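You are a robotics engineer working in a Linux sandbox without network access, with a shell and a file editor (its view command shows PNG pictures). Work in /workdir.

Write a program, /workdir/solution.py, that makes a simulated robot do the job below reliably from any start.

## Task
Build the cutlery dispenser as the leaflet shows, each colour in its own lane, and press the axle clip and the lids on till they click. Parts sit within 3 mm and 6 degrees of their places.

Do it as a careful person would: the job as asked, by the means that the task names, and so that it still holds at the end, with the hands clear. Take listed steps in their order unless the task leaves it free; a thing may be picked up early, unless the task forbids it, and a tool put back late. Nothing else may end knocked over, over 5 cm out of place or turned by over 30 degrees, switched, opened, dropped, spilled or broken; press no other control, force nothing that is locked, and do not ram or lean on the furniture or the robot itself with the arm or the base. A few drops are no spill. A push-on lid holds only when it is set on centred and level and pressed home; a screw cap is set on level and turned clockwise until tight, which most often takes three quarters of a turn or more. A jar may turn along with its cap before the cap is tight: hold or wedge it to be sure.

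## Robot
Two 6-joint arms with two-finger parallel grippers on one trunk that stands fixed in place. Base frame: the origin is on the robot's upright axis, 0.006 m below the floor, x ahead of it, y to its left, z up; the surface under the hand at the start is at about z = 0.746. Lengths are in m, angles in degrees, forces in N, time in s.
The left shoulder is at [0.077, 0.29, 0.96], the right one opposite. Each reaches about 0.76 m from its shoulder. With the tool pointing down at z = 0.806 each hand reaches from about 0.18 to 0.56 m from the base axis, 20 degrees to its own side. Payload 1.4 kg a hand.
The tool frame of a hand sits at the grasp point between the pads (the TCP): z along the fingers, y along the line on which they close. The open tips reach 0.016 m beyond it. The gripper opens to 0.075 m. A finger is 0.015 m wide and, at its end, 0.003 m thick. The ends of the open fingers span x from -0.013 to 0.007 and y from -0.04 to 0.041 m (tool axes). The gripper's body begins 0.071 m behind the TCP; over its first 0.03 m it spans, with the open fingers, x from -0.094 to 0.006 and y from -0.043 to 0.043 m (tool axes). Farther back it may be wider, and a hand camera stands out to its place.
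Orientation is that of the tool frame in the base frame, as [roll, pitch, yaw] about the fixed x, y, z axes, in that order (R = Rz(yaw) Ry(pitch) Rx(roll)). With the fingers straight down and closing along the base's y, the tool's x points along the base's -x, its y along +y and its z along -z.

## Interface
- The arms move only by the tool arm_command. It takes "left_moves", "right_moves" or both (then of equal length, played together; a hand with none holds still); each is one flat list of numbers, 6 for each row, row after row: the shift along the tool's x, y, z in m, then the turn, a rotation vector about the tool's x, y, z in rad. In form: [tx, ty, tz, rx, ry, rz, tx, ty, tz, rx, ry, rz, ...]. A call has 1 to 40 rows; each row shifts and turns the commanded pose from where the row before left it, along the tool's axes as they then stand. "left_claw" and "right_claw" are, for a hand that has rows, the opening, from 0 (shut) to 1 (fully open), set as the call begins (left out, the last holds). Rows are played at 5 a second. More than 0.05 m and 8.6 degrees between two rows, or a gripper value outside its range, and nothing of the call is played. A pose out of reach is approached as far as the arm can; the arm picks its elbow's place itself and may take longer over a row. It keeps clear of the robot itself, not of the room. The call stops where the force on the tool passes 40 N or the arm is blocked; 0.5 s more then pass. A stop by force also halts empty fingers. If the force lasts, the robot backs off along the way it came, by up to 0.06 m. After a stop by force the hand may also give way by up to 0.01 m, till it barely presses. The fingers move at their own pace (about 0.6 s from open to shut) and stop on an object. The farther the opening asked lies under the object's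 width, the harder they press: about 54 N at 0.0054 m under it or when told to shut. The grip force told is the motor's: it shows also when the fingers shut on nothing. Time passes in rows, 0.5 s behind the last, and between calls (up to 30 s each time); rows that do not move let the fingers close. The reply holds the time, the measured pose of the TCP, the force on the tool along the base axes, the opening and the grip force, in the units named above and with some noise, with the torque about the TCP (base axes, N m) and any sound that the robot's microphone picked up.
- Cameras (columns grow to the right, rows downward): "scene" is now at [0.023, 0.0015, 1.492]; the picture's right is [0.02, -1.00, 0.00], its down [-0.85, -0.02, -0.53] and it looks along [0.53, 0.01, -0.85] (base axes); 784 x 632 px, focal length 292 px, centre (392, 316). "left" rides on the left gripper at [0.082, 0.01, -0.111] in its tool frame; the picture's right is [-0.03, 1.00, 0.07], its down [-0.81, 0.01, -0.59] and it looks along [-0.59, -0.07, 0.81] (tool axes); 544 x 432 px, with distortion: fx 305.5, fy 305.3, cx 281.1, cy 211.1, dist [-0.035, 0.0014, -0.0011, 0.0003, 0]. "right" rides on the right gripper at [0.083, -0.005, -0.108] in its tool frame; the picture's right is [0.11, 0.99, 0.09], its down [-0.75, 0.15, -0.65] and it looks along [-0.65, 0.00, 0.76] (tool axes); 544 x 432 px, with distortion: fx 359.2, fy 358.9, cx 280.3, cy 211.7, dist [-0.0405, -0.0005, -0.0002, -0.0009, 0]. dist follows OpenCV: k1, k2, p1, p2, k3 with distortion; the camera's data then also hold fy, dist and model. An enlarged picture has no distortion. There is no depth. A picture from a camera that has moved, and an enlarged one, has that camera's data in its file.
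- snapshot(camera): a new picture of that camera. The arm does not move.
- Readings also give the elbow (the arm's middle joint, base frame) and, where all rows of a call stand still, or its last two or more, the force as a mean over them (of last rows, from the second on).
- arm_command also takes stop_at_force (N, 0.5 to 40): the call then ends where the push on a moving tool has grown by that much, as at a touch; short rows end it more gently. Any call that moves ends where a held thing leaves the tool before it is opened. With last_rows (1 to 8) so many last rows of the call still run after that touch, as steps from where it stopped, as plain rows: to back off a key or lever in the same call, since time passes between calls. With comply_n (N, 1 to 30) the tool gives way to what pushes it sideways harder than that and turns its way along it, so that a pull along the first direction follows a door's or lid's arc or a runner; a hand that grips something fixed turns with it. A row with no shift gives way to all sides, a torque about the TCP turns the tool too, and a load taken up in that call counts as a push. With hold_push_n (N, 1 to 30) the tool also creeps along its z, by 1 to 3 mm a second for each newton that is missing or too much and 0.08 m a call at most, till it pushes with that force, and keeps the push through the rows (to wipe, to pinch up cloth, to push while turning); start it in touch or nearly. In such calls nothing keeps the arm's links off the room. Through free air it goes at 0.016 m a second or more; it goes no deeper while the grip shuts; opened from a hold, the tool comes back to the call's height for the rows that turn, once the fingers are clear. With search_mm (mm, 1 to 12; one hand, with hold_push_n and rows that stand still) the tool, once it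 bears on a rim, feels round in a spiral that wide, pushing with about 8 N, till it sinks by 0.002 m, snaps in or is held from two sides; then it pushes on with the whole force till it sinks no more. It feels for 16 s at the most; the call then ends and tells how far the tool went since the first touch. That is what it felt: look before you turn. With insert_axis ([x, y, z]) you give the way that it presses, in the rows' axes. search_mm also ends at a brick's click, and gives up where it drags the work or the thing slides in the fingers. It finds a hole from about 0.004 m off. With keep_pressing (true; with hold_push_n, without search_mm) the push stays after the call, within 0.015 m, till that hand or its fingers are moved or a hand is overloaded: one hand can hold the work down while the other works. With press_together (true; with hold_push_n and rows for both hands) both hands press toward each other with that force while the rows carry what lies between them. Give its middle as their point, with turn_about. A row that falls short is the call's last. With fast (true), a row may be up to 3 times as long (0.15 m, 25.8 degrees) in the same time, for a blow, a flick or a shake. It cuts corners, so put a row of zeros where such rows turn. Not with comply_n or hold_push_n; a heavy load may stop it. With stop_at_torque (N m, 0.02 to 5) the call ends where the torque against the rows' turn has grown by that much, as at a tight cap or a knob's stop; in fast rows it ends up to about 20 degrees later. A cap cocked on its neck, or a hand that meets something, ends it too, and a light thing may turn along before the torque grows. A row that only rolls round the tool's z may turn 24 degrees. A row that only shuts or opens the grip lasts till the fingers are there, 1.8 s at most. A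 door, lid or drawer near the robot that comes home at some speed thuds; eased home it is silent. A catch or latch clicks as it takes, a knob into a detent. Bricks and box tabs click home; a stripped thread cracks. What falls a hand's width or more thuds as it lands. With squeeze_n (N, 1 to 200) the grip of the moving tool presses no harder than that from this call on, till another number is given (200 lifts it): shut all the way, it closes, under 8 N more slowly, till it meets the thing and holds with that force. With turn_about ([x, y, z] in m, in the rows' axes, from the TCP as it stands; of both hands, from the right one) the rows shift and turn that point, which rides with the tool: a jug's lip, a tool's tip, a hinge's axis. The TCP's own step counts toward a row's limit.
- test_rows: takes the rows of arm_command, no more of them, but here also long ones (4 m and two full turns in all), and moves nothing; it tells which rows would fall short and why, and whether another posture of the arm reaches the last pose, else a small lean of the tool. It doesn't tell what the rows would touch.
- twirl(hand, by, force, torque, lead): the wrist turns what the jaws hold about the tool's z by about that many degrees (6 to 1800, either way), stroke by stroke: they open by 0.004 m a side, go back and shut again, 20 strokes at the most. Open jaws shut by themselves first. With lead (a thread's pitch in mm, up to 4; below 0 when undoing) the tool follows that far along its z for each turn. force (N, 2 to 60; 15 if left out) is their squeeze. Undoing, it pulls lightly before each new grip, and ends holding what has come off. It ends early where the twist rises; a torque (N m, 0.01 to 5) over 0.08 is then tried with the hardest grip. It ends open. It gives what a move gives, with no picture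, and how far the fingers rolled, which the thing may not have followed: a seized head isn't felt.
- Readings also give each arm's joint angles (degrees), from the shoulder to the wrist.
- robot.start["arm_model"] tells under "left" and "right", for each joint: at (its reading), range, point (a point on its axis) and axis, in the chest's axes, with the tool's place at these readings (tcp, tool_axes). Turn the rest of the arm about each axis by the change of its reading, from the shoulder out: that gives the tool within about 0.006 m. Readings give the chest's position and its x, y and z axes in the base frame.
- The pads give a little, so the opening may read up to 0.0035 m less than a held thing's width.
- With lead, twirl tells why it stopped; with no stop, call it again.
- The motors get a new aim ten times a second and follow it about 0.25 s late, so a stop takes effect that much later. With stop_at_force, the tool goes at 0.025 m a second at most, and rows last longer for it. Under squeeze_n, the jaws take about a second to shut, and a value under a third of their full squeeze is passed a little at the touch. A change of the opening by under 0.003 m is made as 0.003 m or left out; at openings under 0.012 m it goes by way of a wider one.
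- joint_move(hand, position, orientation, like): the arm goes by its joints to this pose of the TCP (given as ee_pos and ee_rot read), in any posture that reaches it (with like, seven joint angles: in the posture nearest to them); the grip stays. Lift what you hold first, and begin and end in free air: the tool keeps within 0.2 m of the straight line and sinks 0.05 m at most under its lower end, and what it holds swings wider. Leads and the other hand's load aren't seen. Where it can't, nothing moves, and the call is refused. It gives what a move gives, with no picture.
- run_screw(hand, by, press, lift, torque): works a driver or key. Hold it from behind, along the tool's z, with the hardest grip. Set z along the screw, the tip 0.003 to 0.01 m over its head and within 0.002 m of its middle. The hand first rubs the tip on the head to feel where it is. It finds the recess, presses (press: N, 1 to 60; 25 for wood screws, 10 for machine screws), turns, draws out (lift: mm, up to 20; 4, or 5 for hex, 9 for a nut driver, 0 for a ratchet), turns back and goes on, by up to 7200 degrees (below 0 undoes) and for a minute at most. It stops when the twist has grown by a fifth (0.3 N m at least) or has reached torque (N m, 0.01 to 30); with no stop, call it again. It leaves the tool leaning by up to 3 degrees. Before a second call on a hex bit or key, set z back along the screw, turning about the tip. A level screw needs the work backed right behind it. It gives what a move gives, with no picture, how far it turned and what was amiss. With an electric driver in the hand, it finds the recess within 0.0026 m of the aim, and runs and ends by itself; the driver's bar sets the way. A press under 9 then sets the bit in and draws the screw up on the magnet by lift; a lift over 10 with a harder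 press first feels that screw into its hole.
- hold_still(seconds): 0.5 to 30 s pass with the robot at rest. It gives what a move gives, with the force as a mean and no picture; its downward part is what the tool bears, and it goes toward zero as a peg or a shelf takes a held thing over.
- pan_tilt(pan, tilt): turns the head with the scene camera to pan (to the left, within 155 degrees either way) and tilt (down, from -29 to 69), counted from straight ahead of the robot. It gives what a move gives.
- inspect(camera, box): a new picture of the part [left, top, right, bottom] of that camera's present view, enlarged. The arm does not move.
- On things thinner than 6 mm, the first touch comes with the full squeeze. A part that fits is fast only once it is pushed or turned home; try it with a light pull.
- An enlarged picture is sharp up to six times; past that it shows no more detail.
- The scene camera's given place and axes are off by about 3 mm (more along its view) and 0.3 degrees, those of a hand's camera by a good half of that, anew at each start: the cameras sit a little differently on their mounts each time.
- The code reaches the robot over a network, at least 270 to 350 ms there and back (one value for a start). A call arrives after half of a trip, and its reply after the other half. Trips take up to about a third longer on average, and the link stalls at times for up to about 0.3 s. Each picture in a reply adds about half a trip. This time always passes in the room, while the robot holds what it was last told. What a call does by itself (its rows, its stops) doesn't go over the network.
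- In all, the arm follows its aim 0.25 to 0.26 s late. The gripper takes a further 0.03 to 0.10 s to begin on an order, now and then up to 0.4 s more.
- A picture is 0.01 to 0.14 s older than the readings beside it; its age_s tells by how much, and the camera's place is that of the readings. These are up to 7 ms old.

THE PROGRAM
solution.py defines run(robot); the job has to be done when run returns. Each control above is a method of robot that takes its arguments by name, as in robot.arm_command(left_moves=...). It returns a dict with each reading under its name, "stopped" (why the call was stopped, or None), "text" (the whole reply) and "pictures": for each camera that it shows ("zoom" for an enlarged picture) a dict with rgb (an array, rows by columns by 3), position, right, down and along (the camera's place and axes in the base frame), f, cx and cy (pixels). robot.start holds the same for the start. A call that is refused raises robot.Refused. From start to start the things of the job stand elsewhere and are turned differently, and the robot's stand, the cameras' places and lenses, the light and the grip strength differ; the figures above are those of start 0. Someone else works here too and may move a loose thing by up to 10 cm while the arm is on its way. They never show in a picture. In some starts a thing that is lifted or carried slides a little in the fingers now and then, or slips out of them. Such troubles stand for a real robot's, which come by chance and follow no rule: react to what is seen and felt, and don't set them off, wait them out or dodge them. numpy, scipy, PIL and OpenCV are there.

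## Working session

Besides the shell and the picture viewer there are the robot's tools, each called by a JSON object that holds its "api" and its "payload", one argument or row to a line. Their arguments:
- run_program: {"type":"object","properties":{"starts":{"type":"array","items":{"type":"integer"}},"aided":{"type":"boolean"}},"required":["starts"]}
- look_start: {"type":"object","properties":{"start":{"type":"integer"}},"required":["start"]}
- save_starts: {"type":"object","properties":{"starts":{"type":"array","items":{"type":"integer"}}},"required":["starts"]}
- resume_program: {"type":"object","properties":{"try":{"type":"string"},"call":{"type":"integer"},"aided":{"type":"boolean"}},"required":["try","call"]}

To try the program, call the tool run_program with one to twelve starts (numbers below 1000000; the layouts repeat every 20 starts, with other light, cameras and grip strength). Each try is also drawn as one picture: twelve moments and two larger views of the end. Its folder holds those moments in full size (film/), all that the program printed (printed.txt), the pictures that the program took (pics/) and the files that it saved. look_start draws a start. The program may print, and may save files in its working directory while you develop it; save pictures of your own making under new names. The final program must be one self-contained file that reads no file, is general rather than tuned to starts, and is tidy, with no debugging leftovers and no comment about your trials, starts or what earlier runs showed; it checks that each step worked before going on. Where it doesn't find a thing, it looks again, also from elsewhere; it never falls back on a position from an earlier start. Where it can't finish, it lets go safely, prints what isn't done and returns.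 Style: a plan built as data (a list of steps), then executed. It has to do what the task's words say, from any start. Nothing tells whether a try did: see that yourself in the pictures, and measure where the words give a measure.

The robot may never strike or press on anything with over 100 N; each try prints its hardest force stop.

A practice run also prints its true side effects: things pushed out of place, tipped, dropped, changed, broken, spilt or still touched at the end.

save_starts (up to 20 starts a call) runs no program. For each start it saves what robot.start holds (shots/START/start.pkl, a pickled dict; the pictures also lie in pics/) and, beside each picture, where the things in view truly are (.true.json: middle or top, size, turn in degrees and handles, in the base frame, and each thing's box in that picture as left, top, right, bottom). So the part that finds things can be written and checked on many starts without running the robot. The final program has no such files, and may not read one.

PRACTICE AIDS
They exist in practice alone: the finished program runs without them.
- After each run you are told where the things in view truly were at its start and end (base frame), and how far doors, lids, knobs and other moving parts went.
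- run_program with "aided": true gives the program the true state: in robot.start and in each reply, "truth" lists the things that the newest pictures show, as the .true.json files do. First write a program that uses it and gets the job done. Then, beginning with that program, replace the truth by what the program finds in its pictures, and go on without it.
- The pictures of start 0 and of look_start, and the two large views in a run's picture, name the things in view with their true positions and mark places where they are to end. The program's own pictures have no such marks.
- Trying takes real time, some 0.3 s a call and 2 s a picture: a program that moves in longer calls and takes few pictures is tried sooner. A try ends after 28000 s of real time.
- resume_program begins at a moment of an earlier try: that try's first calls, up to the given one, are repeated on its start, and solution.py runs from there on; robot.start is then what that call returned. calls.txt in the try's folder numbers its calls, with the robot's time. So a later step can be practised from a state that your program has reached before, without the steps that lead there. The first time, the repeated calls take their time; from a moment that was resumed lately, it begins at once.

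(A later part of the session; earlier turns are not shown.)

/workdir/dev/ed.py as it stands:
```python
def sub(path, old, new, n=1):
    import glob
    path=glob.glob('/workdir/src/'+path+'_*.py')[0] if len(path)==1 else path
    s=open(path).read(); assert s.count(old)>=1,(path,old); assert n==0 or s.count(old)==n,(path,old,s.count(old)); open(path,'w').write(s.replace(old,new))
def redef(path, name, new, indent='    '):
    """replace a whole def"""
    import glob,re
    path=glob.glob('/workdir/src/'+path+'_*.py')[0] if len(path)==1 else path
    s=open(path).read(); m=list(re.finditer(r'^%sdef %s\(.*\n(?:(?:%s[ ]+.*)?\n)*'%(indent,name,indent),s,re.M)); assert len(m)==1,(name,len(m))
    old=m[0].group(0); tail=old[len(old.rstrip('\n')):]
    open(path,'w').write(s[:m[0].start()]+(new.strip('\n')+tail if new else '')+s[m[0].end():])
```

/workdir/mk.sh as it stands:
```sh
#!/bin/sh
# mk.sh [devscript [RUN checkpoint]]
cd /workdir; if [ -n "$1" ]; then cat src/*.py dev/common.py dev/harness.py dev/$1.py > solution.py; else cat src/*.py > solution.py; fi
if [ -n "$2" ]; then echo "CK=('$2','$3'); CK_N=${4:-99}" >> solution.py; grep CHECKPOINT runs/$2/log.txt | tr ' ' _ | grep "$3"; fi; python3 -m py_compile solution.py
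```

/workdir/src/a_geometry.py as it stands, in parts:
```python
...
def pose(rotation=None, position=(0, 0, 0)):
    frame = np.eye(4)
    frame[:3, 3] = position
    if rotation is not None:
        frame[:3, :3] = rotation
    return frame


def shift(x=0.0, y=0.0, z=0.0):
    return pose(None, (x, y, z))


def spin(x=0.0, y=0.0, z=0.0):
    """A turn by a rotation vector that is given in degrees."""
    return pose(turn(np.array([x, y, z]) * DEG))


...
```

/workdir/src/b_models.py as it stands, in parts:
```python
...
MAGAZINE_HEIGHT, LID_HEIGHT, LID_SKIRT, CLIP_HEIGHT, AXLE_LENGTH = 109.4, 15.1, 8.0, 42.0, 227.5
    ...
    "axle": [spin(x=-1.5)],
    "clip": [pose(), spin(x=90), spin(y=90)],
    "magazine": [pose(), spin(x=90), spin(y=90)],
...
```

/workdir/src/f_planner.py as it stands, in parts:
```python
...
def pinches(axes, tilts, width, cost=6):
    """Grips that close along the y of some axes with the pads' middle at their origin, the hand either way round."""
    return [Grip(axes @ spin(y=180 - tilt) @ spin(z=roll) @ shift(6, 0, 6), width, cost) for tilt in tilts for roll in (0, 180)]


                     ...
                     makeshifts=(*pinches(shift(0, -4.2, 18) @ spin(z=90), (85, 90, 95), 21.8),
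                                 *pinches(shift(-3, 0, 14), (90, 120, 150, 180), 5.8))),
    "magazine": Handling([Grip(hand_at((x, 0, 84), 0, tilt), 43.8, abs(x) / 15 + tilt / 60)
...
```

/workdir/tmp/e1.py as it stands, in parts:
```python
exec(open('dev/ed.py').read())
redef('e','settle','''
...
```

```bash
cd /workdir && python3 - <<'EOF'
exec(open('dev/ed.py').read())
sub('b','"clip": [pose(), spin(x=90), spin(y=90)]','"clip": [pose(), spin(x=-90), spin(y=90)]')
sub('f','''                                 *pinches(shift(-3, 0, 14)''','''                                 *pinches(shift(0, -4.2, 21) @ spin(y=90) @ spin(z=90), [90], CLIP_HEIGHT),
                                 *pinches(shift(-3, 0, 14)''')
EOF
./mk.sh try1; export OMP_NUM_THREADS=1; python3 dev/fall.py clip "spin(x=90)" 18 | cut -c1-90 | grep -E "NO|>|LOOP"; python3 dev/fall.py axle "spin(x=-1.5)" 8 | cut -c1-150;  python3 dev/fall.py magazine "pose()" 8 | cut -c1-150; python3 dev/fall.py magazine "spin(x=90)" 4 | cut -c1-150
```

```text
57 (0.47 -0.28  153) r21/90m(5)>0 r21/95m(4) l5/45(0) ok 5s
62 (0.42 -0.18  168) r21/90m(5)>-0 r21/95m(5) l5/45(0) ok 6s
64 (0.45 -0.14   95) r42/90m(8)>-0 r42/90m(5)>-0 r42/90m(5)>-0 r42/90m(5)>-0 LOOP
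74 (0.37 -0.40 -156) r21/90m(5)>-0 r21/95m(4) l5/45(0) ok 4s
88 (0.44 -0.14  -13) NO TAKE slack [0.] q[ 16.  44.  94.  42.  89. 118.] [(1.4, "ight', -1
41 (0.40 -0.36  106) r6/30(5) ok 2s
45 (0.40 -0.38   98) r6/40(4) ok 2s
46 (0.40 -0.38   85) r17/30(3) ok 3s
47 (0.41 -0.35  118) r6/35(4) ok 2s
49 (0.42 -0.36  113) r6/30(3) ok 2s
51 (0.39 -0.31   61) r6/40(3) ok 1s
57 (0.43 -0.30   99) r17/30(2) ok 2s
56 (0.38 -0.32   89) r17/30(2) ok 1s
41 (0.65 0.19    0) l43/40(1) r43/60(0) ok 1s
45 (0.60 0.20    0) l43/55(0) ok 1s
46 (0.54 0.34    0) l43/50(0) ok 1s
47 (0.50 0.22    0) l43/50(0) ok 1s
49 (0.53 0.22    0) l43/55(0) ok 1s
51 (0.58 0.22    0) l43/50(0) ok 1s
57 (0.58 0.27    0) l43/30(0) r43/60(0) ok 1s
56 (0.60 0.27    0) l43/60(2) ok 1s
41 no room
45 (0.60 0.28  -82) NO TAKE 
46 (0.52 0.44  -94) NO TAKE 
47 (0.50 0.22  -71) NO TAKE 
```

```bash
cd /workdir && wc -l src/*.py && df -h . | tail -1 && cat src/f_planner.py
```

```text
   230 src/a_geometry.py
   214 src/b_models.py
   357 src/c_vision.py
   350 src/d_world.py
   181 src/e_arm.py
   368 src/f_planner.py
   123 src/g_eyes.py
   554 src/h_builder.py
    63 src/i_plan.py
  2440 total
/dev/vda        252G   32G   50G  39% /


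# ---------------------------------------------------------------- grips and ways

@dataclass(frozen=True, eq=False)
class Grip:
    """Where the fingertips' lower corner lies on a part (kit millimetres) and how the hand stands."""
    corner: np.ndarray
    width: float
    cost: float
    play: float = 0.012

    def tool(self, world):
        return world.sized(self.corner) @ shift(*-FINGER_CORNER)

    def swing(self, world, skew):
        """How the part moves when fingers that come askew by that angle close on it."""
        pivot = shift(*self.tool(world)[:3, 3])
        return pivot @ spin(z=skew) @ inverse(pivot)

    def slid_to(self, world, held):
        """This grip as it is now, with the part at that frame in the tool's axes."""
        corner = inverse(held) @ shift(*FINGER_CORNER)
        return Grip(pose(corner[:3, :3], corner[:3, 3] / world.scale / MM), self.width, 0, self.play)

    def fits(self, world, opening):
        """Whether shut fingers that read this opening can have the part between them."""
        return opening > 0.3 * MM and abs(opening + MM - self.width * world.scale * MM) < 3.5 * MM

    def opening(self, world):
        return min(self.width * world.scale * MM + self.play, FULL_OPENING)


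@dataclass(frozen=True)
class Hold:
    cost: float
    side: str
    grip: Grip
    likeness: np.ndarray
    skew: float = 0.0


@dataclass(frozen=True)
class Handling:
    grips: list
    likenesses: list     # the turns that leave the part as it is
    squeeze: float       # N
    weight: float        # N
    depth: float         # how far the part sinks into its seat, in kit millimetres
    tolerance: float     # how well it has to be lined up for that, in millimetres
    leading: np.ndarray  # its points that have to be lined up
    entry: tuple         # its way into the mouth of its seat, in millimetres from there
    dip: tuple = (0, 0)  # its roll and pitch on that way, in degrees
    catch: float = 0.0   # how far short of its seat it stops without a push, in millimetres
    leeway: float = 2.3  # how far off it may seem when it is in its seat, in millimetres
    berth: float = 0.0   # how far to the left it keeps, clear of a wall, until it is lined up, in millimetres
    sights: tuple = (10, 30)  # the free hand's camera sees it from the first of these distances on that it can
    way_out: tuple = (0, 0, 1)
    makeshifts: tuple = ()  # grips that only serve to pick the part up or to pass it on

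    @property
    def any_grips(self):
        return [*self.grips, *self.makeshifts]

    def way_in(self, sense):
        """The frames of the entry, or of its mirror image."""
        attitude = spin(x=-self.dip[0] * sense) @ spin(y=-self.dip[1])
        return [shift(x * MM, y * sense * MM, z * MM) @ attitude for x, y, z in self.entry]

    def sideways(self, count):
        """A direction across the way out, another one for each count."""
        return turn(2.4 * count * np.array(self.way_out))[:, 1 if self.way_out[2] else 2]


def pinches(axes, tilts, width, cost=6):
    """Grips that close along the y of some axes with the pads' middle at their origin, the hand either way round."""
    return [Grip(axes @ spin(y=180 - tilt) @ spin(z=roll) @ shift(6, 0, 6), width, cost) for tilt in tilts for roll in (0, 180)]


EITHER_WAY = [pose(), spin(z=180)]

STRAIGHT_DOWN = (0, 0, 4), (0, 0, -1), (0, 0, -5)
STRAIGHT_AHEAD = (0, -4, 0), (0, 1, 0), (0, 5, 0)
# Parts without a lead-in feel for a wall of their seat, which then guides them.
SIDE_FIRST = (-2.5, -2, 6), (-2.5, -2, -4), (-2, 6, -5), (-1, 3, -9)
CORNER_FIRST = (4, -1.2, 10), (4, -1.2, 3), (4, -1.2, -2), (3, 5, -3), (-6, 3, -4), (-4, 2, -10)
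FROM_THE_WALL = (0, 0, 3), (0, -4, 1), (0, -4, -3), (0, -3, -7), (0, -1, -10), (0, 1, -11), (0, 3, -11)

HANDLING = {
    "tray": Handling([Grip(hand_at((-27.4, -5 * yaw / 90, 8), yaw, tilt), 2.5, abs(tilt - 15) / 30)
                      for yaw in (90, -90) for tilt in range(5, 50, 10)]
                     + [Grip(hand_at((-5, -93.6, 8), yaw, tilt), 2.5, 2) for yaw in (0, 180) for tilt in (30, 40)],
                     EITHER_WAY, 30, 0.4, 5, 1.2, level(28, 94, 0), STRAIGHT_DOWN),
    "lever": Handling([Grip(hand_at((-38 + tilt / 15, 0, z), 0, tilt), 40, abs(tilt - 20) / 40 + (z > 0))
                       for z in (-3, 2) for tilt in range(5, 60, 5)],
                      [pose()], 200, 0.2, 21, 0.9, level(6, 20, -6), SIDE_FIRST, dip=(3.5, 0),
                      makeshifts=(*pinches(pose(), range(0, 360, 20), 40), *pinches(shift(-38, 0, 8), range(0, 360, 20), 40),
                                  *pinches(shift(y=-12) @ spin(x=90), (-30, 0, 30), 17.4),
                                  *pinches(shift(y=12) @ spin(x=-90), (-30, 0, 30), 17.4))),
    "axle": Handling([Grip(hand_at((0, y, z), 90, tilt), width, cost + abs(tilt - 40) / 20) for tilt in (30, 35, 40, 45)
                      for y, z, width, cost in ((100, -7, 6, 0), (90, -4.5, 6, 4), (-12, -7, 17.4, 2))],
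                     [spin(y=roll) for roll in range(0, 360, 10)], 200, 0.5, AXLE_LENGTH, 0.7,
                     np.array([[0, AXLE_LENGTH, 0]] * 9 + [[0, 0, 0]]), STRAIGHT_AHEAD, leeway=2.7, way_out=(0, -1, 0)),
    "clip": Handling([Grip(hand_at((tilt / 10 - 3, 0, 28.5), 0, tilt), 5.8, tilt / 40) for tilt in range(0, 60, 5)]
                     + [Grip(hand_at((0, tilt / 7 - 6.5, 28), 90, tilt), 21.8, 4 + tilt / 40) for tilt in range(0, 50, 10)],
                     EITHER_WAY, 200, 0.05, 13, 0.7, level(8, 1, 3), FROM_THE_WALL, catch=3, berth=4, sights=(-6, 5, 20),
                     makeshifts=(*pinches(shift(0, -4.2, 18) @ spin(z=90), (85, 90, 95), 21.8),
                                 *pinches(shift(0, -4.2, 21) @ spin(y=90) @ spin(z=90), [90], CLIP_HEIGHT),
                                 *pinches(shift(-3, 0, 14), (90, 120, 150, 180), 5.8))),
    "magazine": Handling([Grip(hand_at((x, 0, 84), 0, tilt), 43.8, abs(x) / 15 + tilt / 60)
                          for x in (0, -15, -30, -45, -60) for tilt in range(30, 90, 5)],
                         EITHER_WAY, 200, 1.5, 22, 1.2, level(86, 20, 0), CORNER_FIRST, dip=(3, 2.5), leeway=5,
                         sights=(15, 70, 110)),
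    "lid": Handling([Grip(hand_at((x, 0, 3), 0, tilt), 49.6, abs(x) / 60 + tilt / 60)
                     for x in (-30, -50, -70) for tilt in range(20, 80, 5)],
                    EITHER_WAY, 35, 0.3, LID_SKIRT, 0.7, level(88, 22, 0), STRAIGHT_DOWN, catch=4),
}

PRESSES = [Grip(hand_at((0, 0, LID_HEIGHT), yaw, tilt), 0, tilt / 8, 0)
           for yaw in range(-90, 90, 15) for tilt in range(10, 80, 5)]

BACKDROP = Shape([box((235, 300), (-700, 700), (0, 350))], spacing=40)


def raised(frame, height):
    return shift(z=height) @ frame


def drawn_up(tool, distance):
    """The tool's frame after it has risen without moving toward either finger."""
    return shift(*distance * unit(UP - tool[2, 1] * tool[:3, 1] - 0.01 * tool[:3, 2])) @ tool


def drawn_back(tool, distance):
    """The tool's frame after it has moved back along the middle of its fingers."""
    return tool @ shift(*distance * unit([-0.2, 0, -1]))


def resting(side):
    return hand_at((0.22, 0.52 if side == "left" else -0.52, 1.0))


class Planner:
    """Chooses grips and finds ways that keep the arms and their loads clear of everything."""

    ENOUGH = 0.025
    HANDOVER_COST = 4

    def __init__(self, world):
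        self.world = world
        self.whim = 0.0  # the share of chance in a hold's cost, so that a new try does not repeat a failed one

    def obstacles(self, side, without=()):
        world = self.world
        solids = {part: (part.shape, world.enlarged(world.frame(part))) for part in world.parts if part != world.held(side)}
        if STAND in solids:
            solids["backdrop"] = BACKDROP, solids[STAND][1]
        solids["pedestal"] = PEDESTAL, pose()
        solids.update(world.arm_solids(other(side)))
        solids.update({(part, "rest"): (RESTS[part.kind], world.enlarged(frame))
                       for part, frame in world.laid_out.items() if part.kind in RESTS})
        return [(shape, np.linalg.inv(frame)) for name, (shape, frame) in solids.items() if name not in without]

    def room(self, moving, obstacles, enough=ENOUGH, floor=math.inf):
        """The least clearance of shapes, each at several frames, from the obstacles and the boards."""
        boards = min(self.world.frame("table")[2, 3] + 8 * MM * self.world.scale, floor)
        least = enough
        for shape, frames in moving:
            least = min(least, (frames[:, 2, :3] @ shape.corners.T + frames[:, 2, 3:]).min() - boards)
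            for obstacle, back in obstacles:
                if least < -0.005:
                    return least
                if obstacle is not PEDESTAL or shape is not LIMBS[1]:
                    least = obstacle.clearance(shape, back @ frames, least).min()
        return least

    def strain(self, side, part, grip, frames, obstacles):
        """How awkward it is to hold a part at these frames; infinite where it can't be done."""
        world = self.world
        postures = world.posture(side, np.array(frames) @ grip.tool(world))
        slack = world.chain[side].slack(postures).min()
        if slack < 2:
            return math.inf
        solids = list(world.arm_solids(side, postures, grip.opening(world)).values())
        fingers = self.room(solids[:2], obstacles, floor=carry(frames[0], part.shape.corners * world.scale)[:, 2].min())
        own_load = [(part.shape, np.linalg.inv(world.enlarged(frames[0])))]
        body = min(self.room(solids[2:], obstacles), self.room([(shape, at[:1]) for shape, at in solids[2:4]], own_load))
        if fingers < 0 or body < 0.003:
            return math.inf
        stretch = max(0.0, 70 - postures[:, 2].min() / DEG)
        roll = abs((frames[0] @ grip.corner)[2, 1])
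        return (max(0, 10 - slack) / 3 + (stretch / 20) ** 2 + max(0, stretch - 25) / 2
                + max(0, 3 - fingers / MM) + max(0, 12 - body / MM) / 4 + roll)

    def holds(self, part, frames, grips=None, sides=SIDES, skew=0.0):
        """The ways to hold a part at all of these frames, the easiest first."""
        world, handling, holds = self.world, HANDLING[part.kind], []
        for side in sides:
            obstacles = self.obstacles(side, [part, *world.arm_solids(other(side))])
            for likeness, grip in itertools.product(handling.likenesses, grips or handling.grips):
                strain = self.strain(side, part, grip, np.array(frames) @ likeness @ grip.swing(world, skew), obstacles)
                if strain < math.inf:
                    cost = strain + grip.cost / 2 + abs(skew) / 4 + world.rng.uniform(0, self.whim)
                    holds.append(Hold(cost, side, grip, likeness, skew))
        return sorted(holds, key=lambda hold: hold.cost)

    def takes(self, part):
        """The ways to take a lying part. Where room is short, the hand may come askew."""
        frame, takes = self.world.frame(part), []
        for skew in (0, 7, -7, 14, -14):
            if sum(take.cost < 3 for take in takes) < 3 and (not skew or frame[2, 2] > 0.9):
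                takes += self.holds(part, [frame, raised(frame, 0.04)], HANDLING[part.kind].any_grips, skew=skew)
        return sorted(takes, key=lambda take: take.cost)

    def can_seat(self, side, part, frame):
        """Whether the hand can bring its part to a frame, the way it holds it now."""
        world = self.world
        posture = world.posture(side, frame @ inverse(world.value[part]))
        obstacles = self.obstacles(side, world.arm_solids(other(side)))
        return (world.chain[side].slack(posture) > 0
                and self.room(world.arm_solids(side, posture[None]).values(), obstacles) > -1.5 * MM)

    def can_go(self, side, tool):
        """Whether the arm reaches a frame with ease."""
        return self.world.chain[side].slack(self.world.posture(side, tool)) > 3

    def go_together(self, giver, part, given, taken, grip, extra=0.0):
        """Whether two hands have room to hold one part at these tool frames."""
        world, opening = self.world, grip.opening(self.world)
        needed = min(0.12 * part.shape.radius - 2 * MM, 0.012) + extra
        return all(shape.clearance(theirs, (inverse(frame) @ their_frame)[None], self.ENOUGH)[0] > needed
                   for theirs, their_frame in world.hand_solids(other(giver), taken, opening).values()
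                   for shape, frame in world.hand_solids(giver, given, opening).values())

    def passing(self, part, given, grip):
        """The hold in which the other hand can take a part over with a grip, if there is one."""
        for likeness in HANDLING[part.kind].likenesses:
            tools = given.grip.tool(self.world), likeness @ grip.tool(self.world)
            if self.go_together(given.side, part, *tools, grip, MM) and self.meeting(given.side, part, *tools) is not None:
                return Hold(0, other(given.side), grip, likeness)
        return None

    def relay(self, part, takes, puts):
        """The holds that lead from taking a part to seating it and the likeness in which it is seated, if there are any."""
        ways = [(take, put) for take in takes for put in puts if take.side != put.side or take.grip is put.grip]
        ways.sort(key=lambda way: way[0].cost + way[1].cost + self.HANDOVER_COST * (way[0].side != way[1].side))
        for take, put in ways:
            holds = [take] if take.side == put.side else [take, self.passing(part, take, put.grip)]
            if holds[-1]:
                return holds, put.likeness
        return None

    def clearings(self, part, faces):
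        """Frames in which the part can lie where flat parts have lain."""
        world, obstacles = self.world, self.obstacles("left", [part, *self.world.arm_solids("right")])
        for former, place in world.laid_out.items():
            if former.kind in ("tray", "lid", "magazine"):
                lengthwise = place[:3, np.ptp(former.shape.corners, axis=0).argmax()]
                for face, along, yaw in itertools.product(faces, (0, -0.06, 0.06), range(0, 360, 30)):
                    corners = carry(face, part.shape.corners * world.scale)
                    lying = shift(*-corners.mean(0)[:2], -corners[:, 2].min()) @ face
                    frame = shift(*along * lengthwise) @ place @ spin(z=yaw) @ lying
                    if self.room([(part.shape, world.enlarged(frame)[None])], obstacles, floor=0) > 0.012:
                        yield frame

    def stopover(self, part, takes, puts, faces):
        """A hold to take the part with and a frame to set it down at, best one from which it can be seated."""
        obstacles = self.obstacles("left", [part, *self.world.arm_solids("right")])

        def strain(hold, frame):
            return self.strain(hold.side, part, hold.grip, [frame, raised(frame, 0.04)], obstacles) + hold.cost

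        best = math.inf, None, None
        for frame in self.clearings(part, faces):
            cost, index = min((strain(take, frame), index) for index, take in enumerate(takes[:12:3]))
            if cost < best[0]:
                cost += min([20] + [strain(put, frame @ likeness)
                                    for put in puts[:6] for likeness in HANDLING[part.kind].likenesses])
                best = min(best, (cost, takes[3 * index], frame), key=lambda way: way[0])
        if best[1] is None:
            raise Setback(f"there is no room to set the {part} down")
        return best[1:]

    def meeting(self, giver, part, given, taken):
        """The giving tool's frame at which the other hand can take a part over, if there is one."""
        world, taker = self.world, other(giver)
        tools = np.array([hand_at((x, -0.04 * inward(giver), z), inward(giver) * yaw, tilt) for x in (0.32, 0.37)
                          for z in (0.94, 0.99) for yaw in range(0, 150, 10) for tilt in range(0, 100, 10)])
        parts = tools @ inverse(given)
        postures = {giver: [world.posture(giver, tools)],
                    taker: [world.posture(taker, drawn_back(parts @ taken, way)) for way in (0, 0.06)]}
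        slack = np.min([world.chain[side].slack(angles) for side in SIDES for angles in postures[side]], axis=0)
        obstacles = self.obstacles(giver, [part, *world.arm_solids(taker)])
        for index in np.argsort(50 * tools[:, 2, 3] - 20 * parts[:, 2, 2] - np.minimum(slack, 20))[:60]:
            moving = [(part.shape, world.enlarged(parts[index:index + 1]))]
            for side in SIDES:
                moving += world.arm_solids(side, np.array(postures[side])[:, index]).values()
            if slack[index] > 5 and self.room(moving, obstacles) > 0.02:
                return tools[index]
        return None

    def viewpoint(self, side, points, yaw, tilt, distance, through=(), busy=()):
        """A free tool frame from which the hand's camera sees some points, about from that way and distance.

        Some things may be in the way of the look, and the other hand may need room at some more frames.
        """
        world, obstacles = self.world, self.obstacles(side)
        for tool in busy:
            solids = world.arm_solids(other(side), world.posture(other(side), tool), FULL_OPENING).values()
            obstacles += [(shape, inverse(frame)) for shape, frame in solids]
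        own = world.arm_solids(side)
        screens = {name: solid for name, solid in world.solids().items() if name not in (*own, *through)}
        changes = itertools.product(range(-5, 6), range(-3, 6), range(-1, 4))
        for aside, flatter, farther in sorted(changes, key=np.linalg.norm):
            attitude = hand_at((0, 0, 0), yaw + 12 * aside, tilt + 10 * flatter)
            seen = carry(attitude @ world.mount[side], (distance + 0.05 * farther) * unit([0, -0.3, 1]))
            tool = shift(*(points.mean(0) - seen)) @ attitude
            posture = world.posture(side, tool)
            if (world.chain[side].slack(posture) > 6
                    and world.hidden(side, tool @ world.mount[side], points, screens).mean() < 0.4
                    and self.room_along(side, posture[None], obstacles) >= self.ENOUGH):
                return tool
        return None

    def room_along(self, side, postures, obstacles, enough=ENOUGH):
        world = self.world
        moving = list(world.arm_solids(side, postures).values())
        load = world.held(side)
        if load:
            moving.insert(0, (load.shape, world.enlarged(world.tool_at(side, postures) @ world.value[load])))
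        return self.room(moving, obstacles, enough)

    def route(self, side, target):
        """Postures that lead the tool to a frame."""
        world, obstacles = self.world, self.obstacles(side)
        chain, start, end = world.chain[side], world.angles[side], world.posture(side, target)
        if chain.slack(end) < -1:
            raise Setback(f"the {side} arm does not reach")
        ends = np.array([world.frame(side), target])
        margins = (0.055, 0.035, 0.018, 0.008) if world.held(side) else (0.03, 0.018, 0.008)
        at_ends = [self.room_along(side, posture[None], obstacles, margins[0]) for posture in (start, end)]

        def passable(vias, margin):
            stops = [start, *vias, end]
            postures = np.vstack([np.linspace(a, b, 3 + int(np.abs(b - a).max() / (2.5 * DEG)))
                                  for a, b in zip(stops, stops[1:])])
            away = np.linalg.norm(world.tool_at(side, postures)[:, None, :3, 3] - ends[:, :3, 3], axis=2)
            needed = np.minimum((np.array(at_ends) - 0.002 + (0.2 + 5 * margin) * away).min(1), margin)
            needed = np.floor(needed / 0.002) * 0.002
            return all(self.room_along(side, postures[needed == need], obstacles, need + MM) >= need
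                       for need in np.unique(needed)[::-1])

        def detours(random_ones):
            yield ends[:0]
            for height in np.arange(0.015, 0.2, 0.025):
                for back in (0, 0.05, 0.12):
                    vias = shift(-back) @ ends
                    vias[:, 2, 3] = np.maximum(ends[:, 2, 3], ends[:, 2, 3].min() + height)
                    yield from (vias[:1], vias[1:], vias)
            for _ in range(random_ones):
                yield np.array([shift(*world.rng.uniform((-0.2, -0.1, 0), (0.03, 0.1, 0.2))) @ end for end in ends])

        for margin in margins:
            for frames in detours(150 if margin < 0.02 else 20):
                vias = [world.posture(side, frame) for frame in frames]
                if all(chain.slack(via) > 1 for via in vias) and passable(vias, margin):
                    return [*vias, end]
        raise Setback(f"no clear way for the {side} arm")
```

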